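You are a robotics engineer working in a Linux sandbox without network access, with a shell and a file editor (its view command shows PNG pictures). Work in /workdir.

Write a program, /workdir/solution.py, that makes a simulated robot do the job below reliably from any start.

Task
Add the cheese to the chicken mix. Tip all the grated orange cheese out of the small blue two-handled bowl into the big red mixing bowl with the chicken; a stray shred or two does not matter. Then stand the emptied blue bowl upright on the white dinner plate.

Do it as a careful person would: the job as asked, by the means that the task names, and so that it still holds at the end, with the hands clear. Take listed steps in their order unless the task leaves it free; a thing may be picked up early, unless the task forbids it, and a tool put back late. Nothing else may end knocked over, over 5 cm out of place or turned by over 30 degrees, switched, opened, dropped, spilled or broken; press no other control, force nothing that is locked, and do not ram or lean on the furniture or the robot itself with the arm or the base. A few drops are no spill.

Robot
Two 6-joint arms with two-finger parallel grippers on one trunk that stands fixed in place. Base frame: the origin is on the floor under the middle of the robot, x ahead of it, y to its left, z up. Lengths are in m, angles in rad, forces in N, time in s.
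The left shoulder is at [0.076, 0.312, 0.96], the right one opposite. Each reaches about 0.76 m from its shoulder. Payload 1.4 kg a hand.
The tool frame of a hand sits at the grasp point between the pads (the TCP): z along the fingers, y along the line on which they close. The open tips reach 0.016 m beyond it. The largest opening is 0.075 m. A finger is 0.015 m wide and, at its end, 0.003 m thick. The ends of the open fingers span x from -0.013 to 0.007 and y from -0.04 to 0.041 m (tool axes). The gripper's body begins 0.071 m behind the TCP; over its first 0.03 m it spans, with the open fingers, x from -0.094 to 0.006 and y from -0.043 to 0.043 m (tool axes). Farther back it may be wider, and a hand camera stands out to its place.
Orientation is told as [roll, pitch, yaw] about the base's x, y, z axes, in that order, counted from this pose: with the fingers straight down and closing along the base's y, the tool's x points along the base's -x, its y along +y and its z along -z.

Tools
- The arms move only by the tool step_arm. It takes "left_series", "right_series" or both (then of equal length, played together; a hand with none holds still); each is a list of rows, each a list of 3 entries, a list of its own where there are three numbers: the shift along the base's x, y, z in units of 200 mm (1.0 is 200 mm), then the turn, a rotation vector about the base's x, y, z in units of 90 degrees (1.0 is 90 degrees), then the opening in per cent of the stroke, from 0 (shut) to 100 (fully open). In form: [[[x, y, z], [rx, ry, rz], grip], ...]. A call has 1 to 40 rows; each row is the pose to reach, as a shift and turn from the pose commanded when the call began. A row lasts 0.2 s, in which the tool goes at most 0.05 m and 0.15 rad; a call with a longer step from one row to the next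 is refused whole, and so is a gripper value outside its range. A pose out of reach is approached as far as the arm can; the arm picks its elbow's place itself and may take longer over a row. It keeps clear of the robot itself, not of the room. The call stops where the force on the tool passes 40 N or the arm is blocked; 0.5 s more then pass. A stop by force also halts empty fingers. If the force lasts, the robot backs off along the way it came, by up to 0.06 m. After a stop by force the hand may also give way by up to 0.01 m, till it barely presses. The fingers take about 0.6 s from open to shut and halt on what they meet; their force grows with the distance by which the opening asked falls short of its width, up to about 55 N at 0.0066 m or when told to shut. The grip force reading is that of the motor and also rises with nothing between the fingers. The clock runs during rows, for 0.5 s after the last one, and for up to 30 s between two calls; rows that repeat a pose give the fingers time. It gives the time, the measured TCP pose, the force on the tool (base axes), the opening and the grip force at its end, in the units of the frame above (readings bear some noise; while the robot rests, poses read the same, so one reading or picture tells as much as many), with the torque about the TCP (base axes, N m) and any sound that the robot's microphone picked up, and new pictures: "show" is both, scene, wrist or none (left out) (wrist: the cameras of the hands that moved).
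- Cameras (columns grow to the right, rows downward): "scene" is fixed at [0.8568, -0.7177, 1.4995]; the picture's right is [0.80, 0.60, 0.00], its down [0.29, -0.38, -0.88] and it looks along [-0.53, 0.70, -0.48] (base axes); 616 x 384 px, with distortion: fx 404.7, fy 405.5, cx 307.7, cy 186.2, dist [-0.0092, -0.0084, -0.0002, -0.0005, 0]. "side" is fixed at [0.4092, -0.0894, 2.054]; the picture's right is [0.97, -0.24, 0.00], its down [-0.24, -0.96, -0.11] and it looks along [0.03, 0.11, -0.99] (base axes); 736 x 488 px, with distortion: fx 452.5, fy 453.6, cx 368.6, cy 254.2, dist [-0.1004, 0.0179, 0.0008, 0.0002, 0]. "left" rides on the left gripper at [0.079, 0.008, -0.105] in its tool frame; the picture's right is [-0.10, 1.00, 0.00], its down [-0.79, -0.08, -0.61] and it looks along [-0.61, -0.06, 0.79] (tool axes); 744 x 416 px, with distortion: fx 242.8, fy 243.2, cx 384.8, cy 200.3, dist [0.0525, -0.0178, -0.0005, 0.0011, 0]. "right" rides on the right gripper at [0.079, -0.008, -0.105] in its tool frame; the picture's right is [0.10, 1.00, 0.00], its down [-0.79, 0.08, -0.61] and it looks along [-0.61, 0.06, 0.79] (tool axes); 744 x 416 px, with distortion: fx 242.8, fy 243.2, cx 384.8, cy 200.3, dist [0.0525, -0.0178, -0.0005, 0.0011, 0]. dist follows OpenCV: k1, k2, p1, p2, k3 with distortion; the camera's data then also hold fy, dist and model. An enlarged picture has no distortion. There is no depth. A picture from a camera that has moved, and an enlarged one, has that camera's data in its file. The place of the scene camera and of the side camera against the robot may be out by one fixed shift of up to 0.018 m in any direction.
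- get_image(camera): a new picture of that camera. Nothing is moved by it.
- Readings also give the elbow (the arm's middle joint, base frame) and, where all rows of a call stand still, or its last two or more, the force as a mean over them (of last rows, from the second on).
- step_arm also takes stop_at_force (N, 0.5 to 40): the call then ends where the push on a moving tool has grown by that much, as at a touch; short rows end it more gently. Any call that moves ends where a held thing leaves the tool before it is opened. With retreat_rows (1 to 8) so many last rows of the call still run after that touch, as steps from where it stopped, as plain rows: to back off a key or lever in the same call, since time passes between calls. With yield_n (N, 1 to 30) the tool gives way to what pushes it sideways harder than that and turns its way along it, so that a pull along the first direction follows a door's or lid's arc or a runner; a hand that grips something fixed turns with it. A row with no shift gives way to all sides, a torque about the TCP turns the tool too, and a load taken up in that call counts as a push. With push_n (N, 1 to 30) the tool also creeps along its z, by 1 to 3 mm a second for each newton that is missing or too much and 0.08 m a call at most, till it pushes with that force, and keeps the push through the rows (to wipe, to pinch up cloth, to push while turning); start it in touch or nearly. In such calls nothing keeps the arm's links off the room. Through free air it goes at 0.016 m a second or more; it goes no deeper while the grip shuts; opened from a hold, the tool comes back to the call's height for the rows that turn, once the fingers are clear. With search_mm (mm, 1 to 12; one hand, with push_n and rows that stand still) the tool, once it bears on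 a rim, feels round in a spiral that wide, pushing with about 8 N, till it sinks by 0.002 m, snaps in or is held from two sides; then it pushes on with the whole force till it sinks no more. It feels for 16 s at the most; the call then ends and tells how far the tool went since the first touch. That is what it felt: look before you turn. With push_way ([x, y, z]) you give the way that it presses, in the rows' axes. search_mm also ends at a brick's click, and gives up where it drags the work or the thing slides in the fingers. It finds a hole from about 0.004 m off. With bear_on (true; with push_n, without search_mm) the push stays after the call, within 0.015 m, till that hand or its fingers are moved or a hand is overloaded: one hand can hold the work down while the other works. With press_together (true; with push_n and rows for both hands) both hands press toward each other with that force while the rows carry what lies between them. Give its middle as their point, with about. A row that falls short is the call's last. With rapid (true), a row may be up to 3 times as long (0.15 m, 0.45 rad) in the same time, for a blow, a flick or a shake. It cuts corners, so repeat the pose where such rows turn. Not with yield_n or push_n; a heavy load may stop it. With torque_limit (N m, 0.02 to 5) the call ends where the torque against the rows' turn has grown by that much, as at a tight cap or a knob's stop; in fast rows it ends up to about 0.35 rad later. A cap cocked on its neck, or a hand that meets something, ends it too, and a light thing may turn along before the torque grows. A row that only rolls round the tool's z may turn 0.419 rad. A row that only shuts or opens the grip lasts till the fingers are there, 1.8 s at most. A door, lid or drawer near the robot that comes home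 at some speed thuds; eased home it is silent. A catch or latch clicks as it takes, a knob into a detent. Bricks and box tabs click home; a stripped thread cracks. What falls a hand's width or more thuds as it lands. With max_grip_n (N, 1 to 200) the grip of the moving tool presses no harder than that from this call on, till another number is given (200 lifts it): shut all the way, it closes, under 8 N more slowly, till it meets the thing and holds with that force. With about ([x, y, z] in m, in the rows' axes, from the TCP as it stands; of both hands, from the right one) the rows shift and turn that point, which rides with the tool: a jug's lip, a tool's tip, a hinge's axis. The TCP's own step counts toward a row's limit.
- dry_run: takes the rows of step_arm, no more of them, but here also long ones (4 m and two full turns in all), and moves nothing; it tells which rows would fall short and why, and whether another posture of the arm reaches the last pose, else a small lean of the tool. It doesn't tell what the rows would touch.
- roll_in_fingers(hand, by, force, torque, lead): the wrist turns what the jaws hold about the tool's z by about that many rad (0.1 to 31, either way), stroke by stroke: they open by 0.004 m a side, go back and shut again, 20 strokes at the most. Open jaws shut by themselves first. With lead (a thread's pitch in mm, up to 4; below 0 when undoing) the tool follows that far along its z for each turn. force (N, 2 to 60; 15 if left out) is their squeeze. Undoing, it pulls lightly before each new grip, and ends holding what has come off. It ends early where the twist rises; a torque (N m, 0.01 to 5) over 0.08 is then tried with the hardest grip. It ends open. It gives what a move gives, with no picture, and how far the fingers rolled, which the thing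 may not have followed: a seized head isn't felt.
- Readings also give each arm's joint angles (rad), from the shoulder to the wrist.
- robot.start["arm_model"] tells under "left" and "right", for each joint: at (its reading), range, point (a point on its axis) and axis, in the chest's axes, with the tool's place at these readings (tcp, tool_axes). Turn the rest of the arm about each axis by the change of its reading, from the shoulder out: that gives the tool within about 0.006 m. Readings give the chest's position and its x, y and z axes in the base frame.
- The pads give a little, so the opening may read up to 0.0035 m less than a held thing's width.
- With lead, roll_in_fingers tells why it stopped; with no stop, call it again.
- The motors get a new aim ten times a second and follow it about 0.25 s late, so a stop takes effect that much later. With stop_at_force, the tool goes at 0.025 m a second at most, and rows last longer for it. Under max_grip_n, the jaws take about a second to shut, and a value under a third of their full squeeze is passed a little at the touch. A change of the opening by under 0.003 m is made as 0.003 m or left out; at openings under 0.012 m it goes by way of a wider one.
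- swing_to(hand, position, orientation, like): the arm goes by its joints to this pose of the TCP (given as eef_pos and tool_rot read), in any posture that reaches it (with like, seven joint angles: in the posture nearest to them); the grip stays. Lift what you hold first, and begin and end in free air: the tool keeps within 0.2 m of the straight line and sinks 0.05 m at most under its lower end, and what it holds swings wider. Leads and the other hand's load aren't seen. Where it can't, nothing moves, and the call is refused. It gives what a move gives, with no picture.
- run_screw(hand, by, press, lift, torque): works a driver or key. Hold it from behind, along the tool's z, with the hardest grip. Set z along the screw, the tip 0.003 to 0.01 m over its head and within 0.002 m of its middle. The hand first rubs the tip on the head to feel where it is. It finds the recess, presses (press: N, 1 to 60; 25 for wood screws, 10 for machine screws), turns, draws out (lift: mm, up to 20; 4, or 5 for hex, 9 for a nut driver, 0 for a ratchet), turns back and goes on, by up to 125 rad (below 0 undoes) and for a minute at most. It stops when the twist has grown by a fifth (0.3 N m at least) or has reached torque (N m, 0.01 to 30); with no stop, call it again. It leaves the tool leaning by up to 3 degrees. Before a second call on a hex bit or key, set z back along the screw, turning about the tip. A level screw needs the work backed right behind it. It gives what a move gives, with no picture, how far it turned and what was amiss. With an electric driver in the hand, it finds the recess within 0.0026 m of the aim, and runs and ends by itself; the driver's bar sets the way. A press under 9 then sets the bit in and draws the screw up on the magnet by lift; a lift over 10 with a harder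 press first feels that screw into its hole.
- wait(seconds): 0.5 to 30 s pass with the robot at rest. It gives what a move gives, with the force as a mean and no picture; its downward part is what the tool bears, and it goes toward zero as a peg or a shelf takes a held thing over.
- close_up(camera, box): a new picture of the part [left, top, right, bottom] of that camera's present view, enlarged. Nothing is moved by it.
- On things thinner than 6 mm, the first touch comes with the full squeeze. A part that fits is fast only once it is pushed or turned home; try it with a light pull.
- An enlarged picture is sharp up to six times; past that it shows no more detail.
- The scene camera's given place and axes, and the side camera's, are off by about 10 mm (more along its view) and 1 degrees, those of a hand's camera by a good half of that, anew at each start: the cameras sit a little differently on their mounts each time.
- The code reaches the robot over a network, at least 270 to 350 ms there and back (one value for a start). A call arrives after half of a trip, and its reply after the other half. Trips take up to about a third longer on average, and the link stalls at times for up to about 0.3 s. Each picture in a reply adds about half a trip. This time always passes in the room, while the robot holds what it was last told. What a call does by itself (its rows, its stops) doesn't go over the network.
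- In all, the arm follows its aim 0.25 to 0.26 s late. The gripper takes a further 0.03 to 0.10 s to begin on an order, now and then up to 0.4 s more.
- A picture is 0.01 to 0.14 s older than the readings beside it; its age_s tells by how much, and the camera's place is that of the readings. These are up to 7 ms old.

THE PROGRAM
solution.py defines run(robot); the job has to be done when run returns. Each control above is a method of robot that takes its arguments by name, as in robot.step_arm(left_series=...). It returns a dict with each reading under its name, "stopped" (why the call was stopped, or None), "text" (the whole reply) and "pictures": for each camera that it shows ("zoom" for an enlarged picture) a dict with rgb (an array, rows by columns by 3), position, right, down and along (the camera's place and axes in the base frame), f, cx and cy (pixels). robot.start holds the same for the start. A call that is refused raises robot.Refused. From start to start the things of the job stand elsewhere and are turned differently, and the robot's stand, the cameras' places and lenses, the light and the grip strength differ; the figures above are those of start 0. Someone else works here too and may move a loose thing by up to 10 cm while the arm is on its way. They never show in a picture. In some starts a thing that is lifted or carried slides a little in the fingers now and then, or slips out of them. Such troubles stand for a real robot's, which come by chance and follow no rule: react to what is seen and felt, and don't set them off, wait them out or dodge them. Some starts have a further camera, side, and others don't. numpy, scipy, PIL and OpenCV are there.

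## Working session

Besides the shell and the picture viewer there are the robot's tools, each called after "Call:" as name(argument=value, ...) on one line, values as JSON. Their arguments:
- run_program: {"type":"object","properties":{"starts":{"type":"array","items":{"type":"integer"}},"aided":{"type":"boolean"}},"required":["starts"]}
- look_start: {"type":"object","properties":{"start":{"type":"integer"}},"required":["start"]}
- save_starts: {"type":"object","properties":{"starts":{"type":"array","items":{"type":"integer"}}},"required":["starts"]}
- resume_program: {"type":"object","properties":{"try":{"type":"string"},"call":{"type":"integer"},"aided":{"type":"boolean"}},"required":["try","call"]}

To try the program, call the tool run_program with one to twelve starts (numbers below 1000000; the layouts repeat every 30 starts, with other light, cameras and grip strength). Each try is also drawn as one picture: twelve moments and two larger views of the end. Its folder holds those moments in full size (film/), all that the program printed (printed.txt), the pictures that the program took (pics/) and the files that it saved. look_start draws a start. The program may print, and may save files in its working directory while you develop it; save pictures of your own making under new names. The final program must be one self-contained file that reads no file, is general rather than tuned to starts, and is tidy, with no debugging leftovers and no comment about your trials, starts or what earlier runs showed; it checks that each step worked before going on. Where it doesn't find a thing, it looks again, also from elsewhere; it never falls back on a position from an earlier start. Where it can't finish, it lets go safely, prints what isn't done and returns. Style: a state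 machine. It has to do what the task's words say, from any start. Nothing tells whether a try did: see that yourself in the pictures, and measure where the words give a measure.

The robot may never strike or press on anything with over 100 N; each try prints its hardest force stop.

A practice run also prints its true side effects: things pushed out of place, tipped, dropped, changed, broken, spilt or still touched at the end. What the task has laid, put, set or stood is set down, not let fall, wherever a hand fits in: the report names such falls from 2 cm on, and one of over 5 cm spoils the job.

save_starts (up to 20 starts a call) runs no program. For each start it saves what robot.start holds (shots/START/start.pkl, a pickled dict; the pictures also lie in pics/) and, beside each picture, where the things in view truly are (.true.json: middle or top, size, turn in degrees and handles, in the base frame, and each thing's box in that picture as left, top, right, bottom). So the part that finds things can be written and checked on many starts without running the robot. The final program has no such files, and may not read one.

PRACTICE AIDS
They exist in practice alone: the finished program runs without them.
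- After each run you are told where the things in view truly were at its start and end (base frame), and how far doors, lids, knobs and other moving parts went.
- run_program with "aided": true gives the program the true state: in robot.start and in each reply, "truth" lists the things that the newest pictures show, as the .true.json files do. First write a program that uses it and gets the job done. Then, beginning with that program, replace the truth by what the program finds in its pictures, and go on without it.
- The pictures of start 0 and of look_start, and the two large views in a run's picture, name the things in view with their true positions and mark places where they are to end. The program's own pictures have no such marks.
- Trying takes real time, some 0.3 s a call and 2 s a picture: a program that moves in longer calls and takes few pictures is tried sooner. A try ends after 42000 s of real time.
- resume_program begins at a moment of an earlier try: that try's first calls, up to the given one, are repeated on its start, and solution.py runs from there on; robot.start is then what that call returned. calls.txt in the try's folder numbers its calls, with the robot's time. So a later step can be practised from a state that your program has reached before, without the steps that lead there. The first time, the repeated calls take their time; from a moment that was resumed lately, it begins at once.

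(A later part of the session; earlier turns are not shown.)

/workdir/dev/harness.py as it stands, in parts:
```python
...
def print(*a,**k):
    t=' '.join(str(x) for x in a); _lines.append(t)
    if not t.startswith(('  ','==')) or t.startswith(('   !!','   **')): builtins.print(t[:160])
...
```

View /workdir/view/ends0.png

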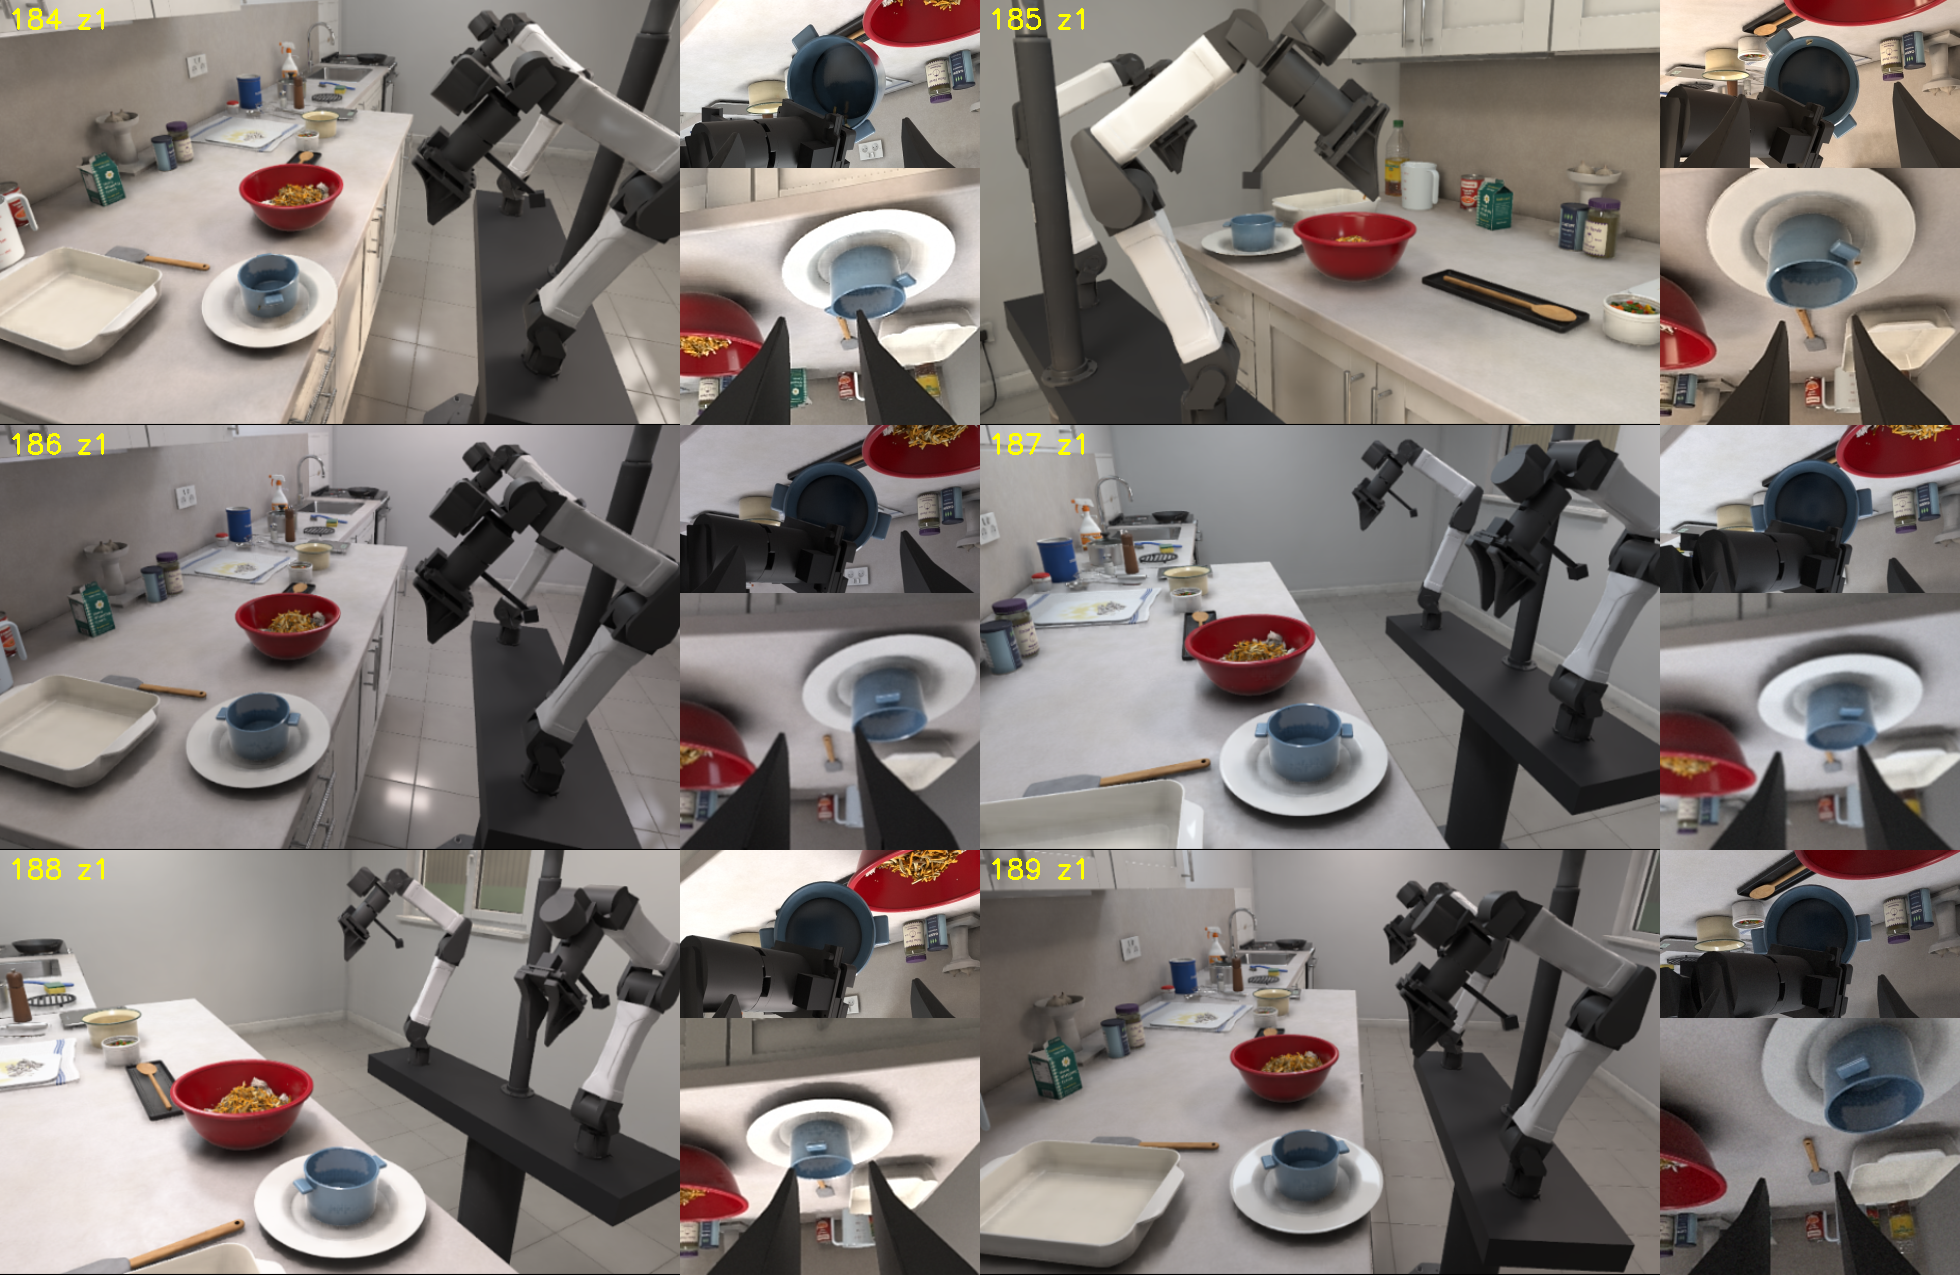

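View /workdir/view/ends1.png

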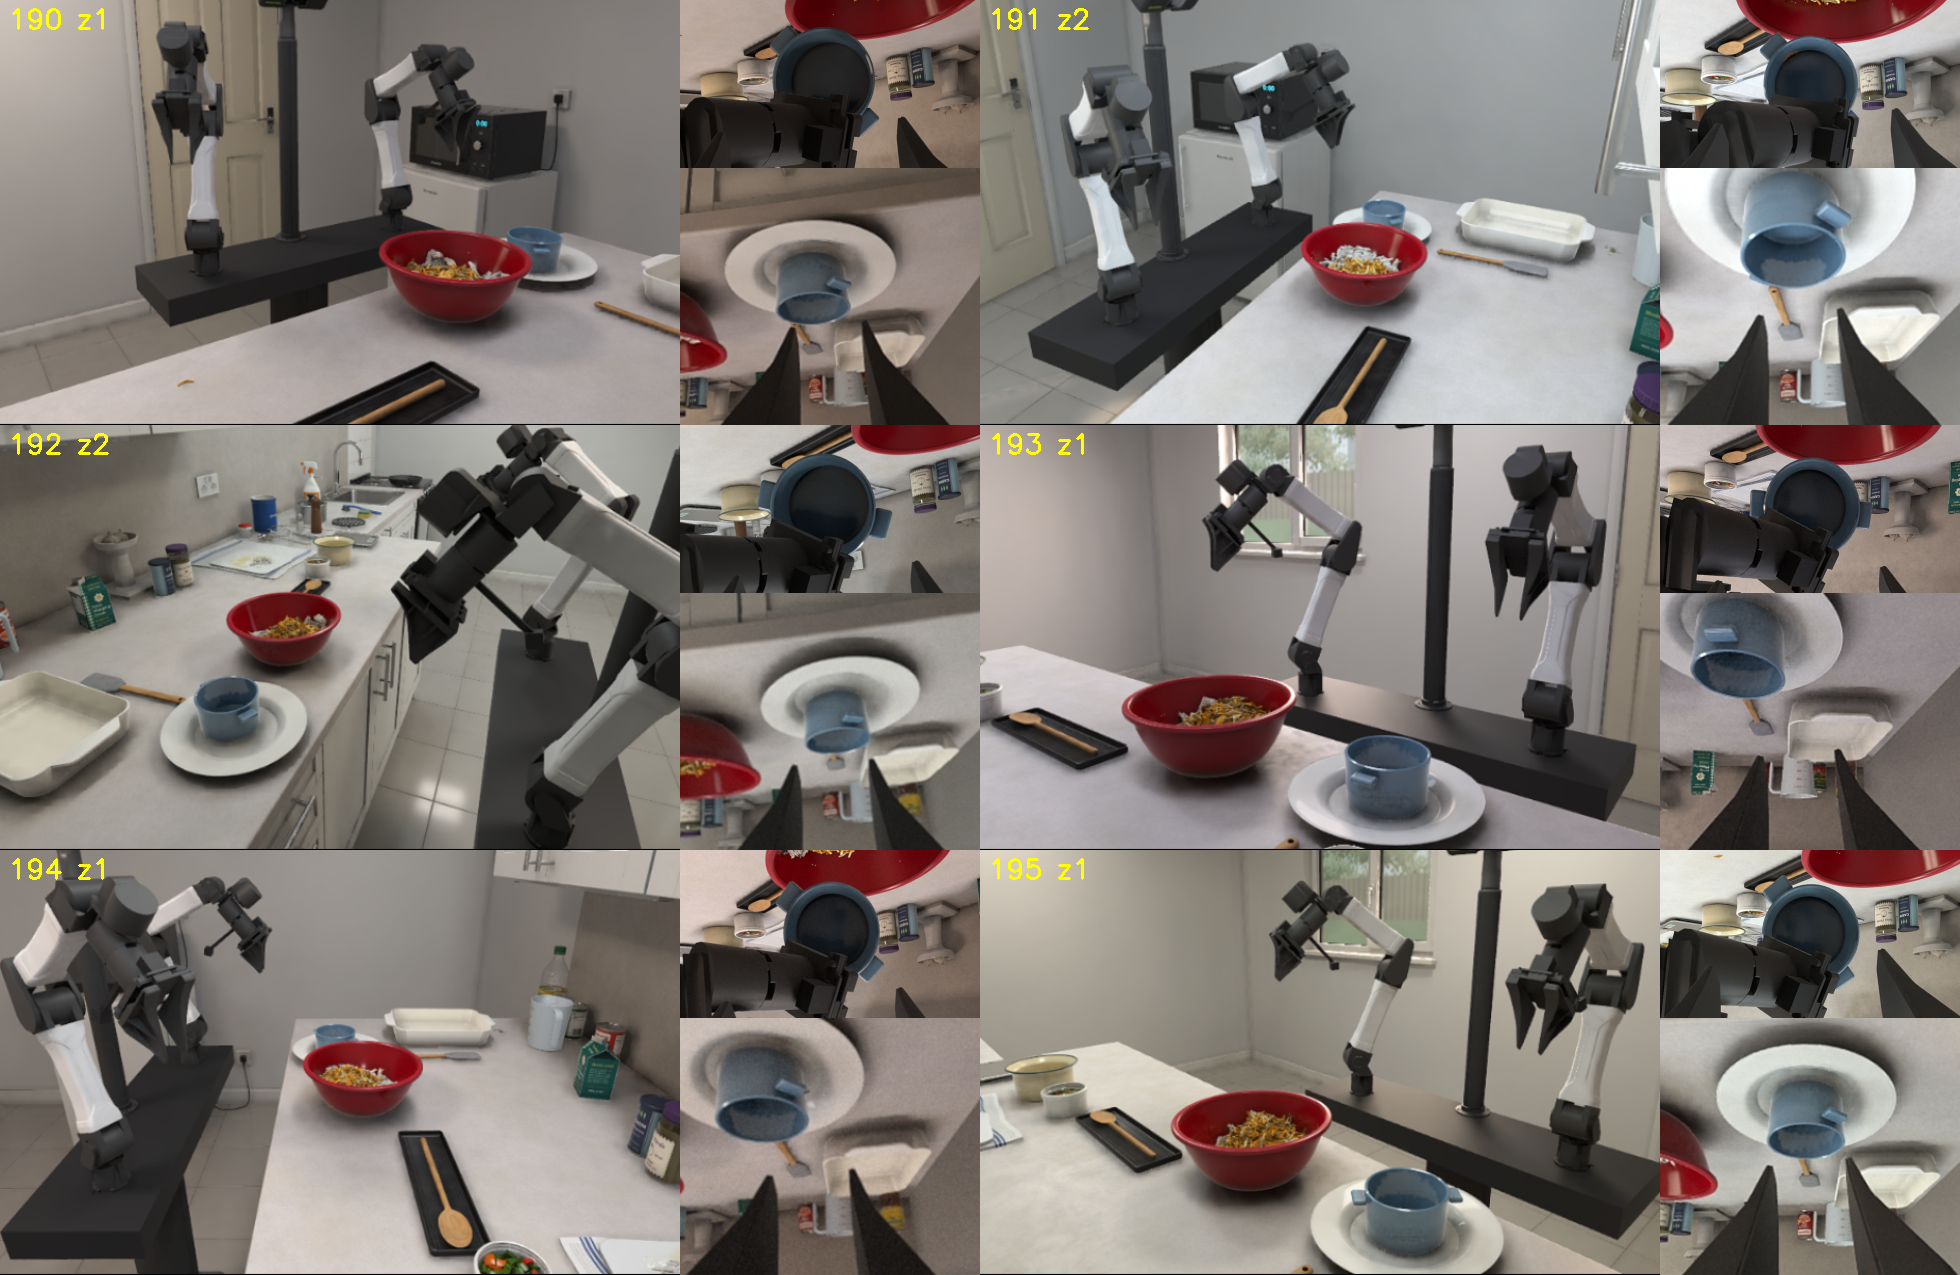

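View /workdir/runs/041_start192/film.png

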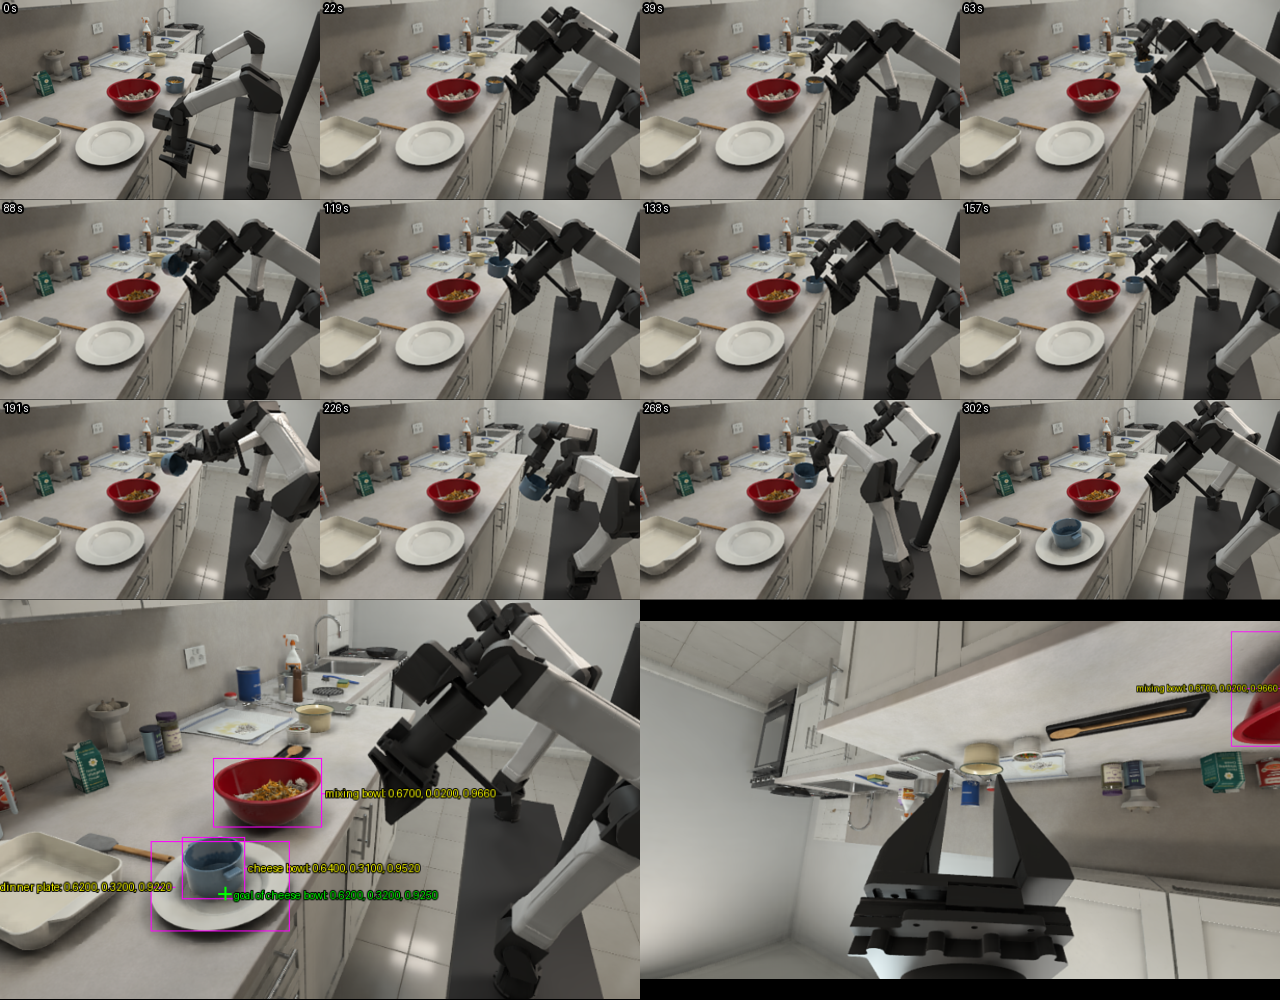

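```bash
cd /workdir && cmp solution.py sol_040.py && echo "same as tested version" && python3 -c "import ast;ast.parse(open('solution.py').read());print('parses')" && wc -l solution.py && (grep -nE "open\(|pickle|truth|imwrite|imread|np\.load|np\.save" solution.py || echo "no file access, no truth")
```

```text
same as tested version
parses
1284 solution.py
no file access, no truth
```

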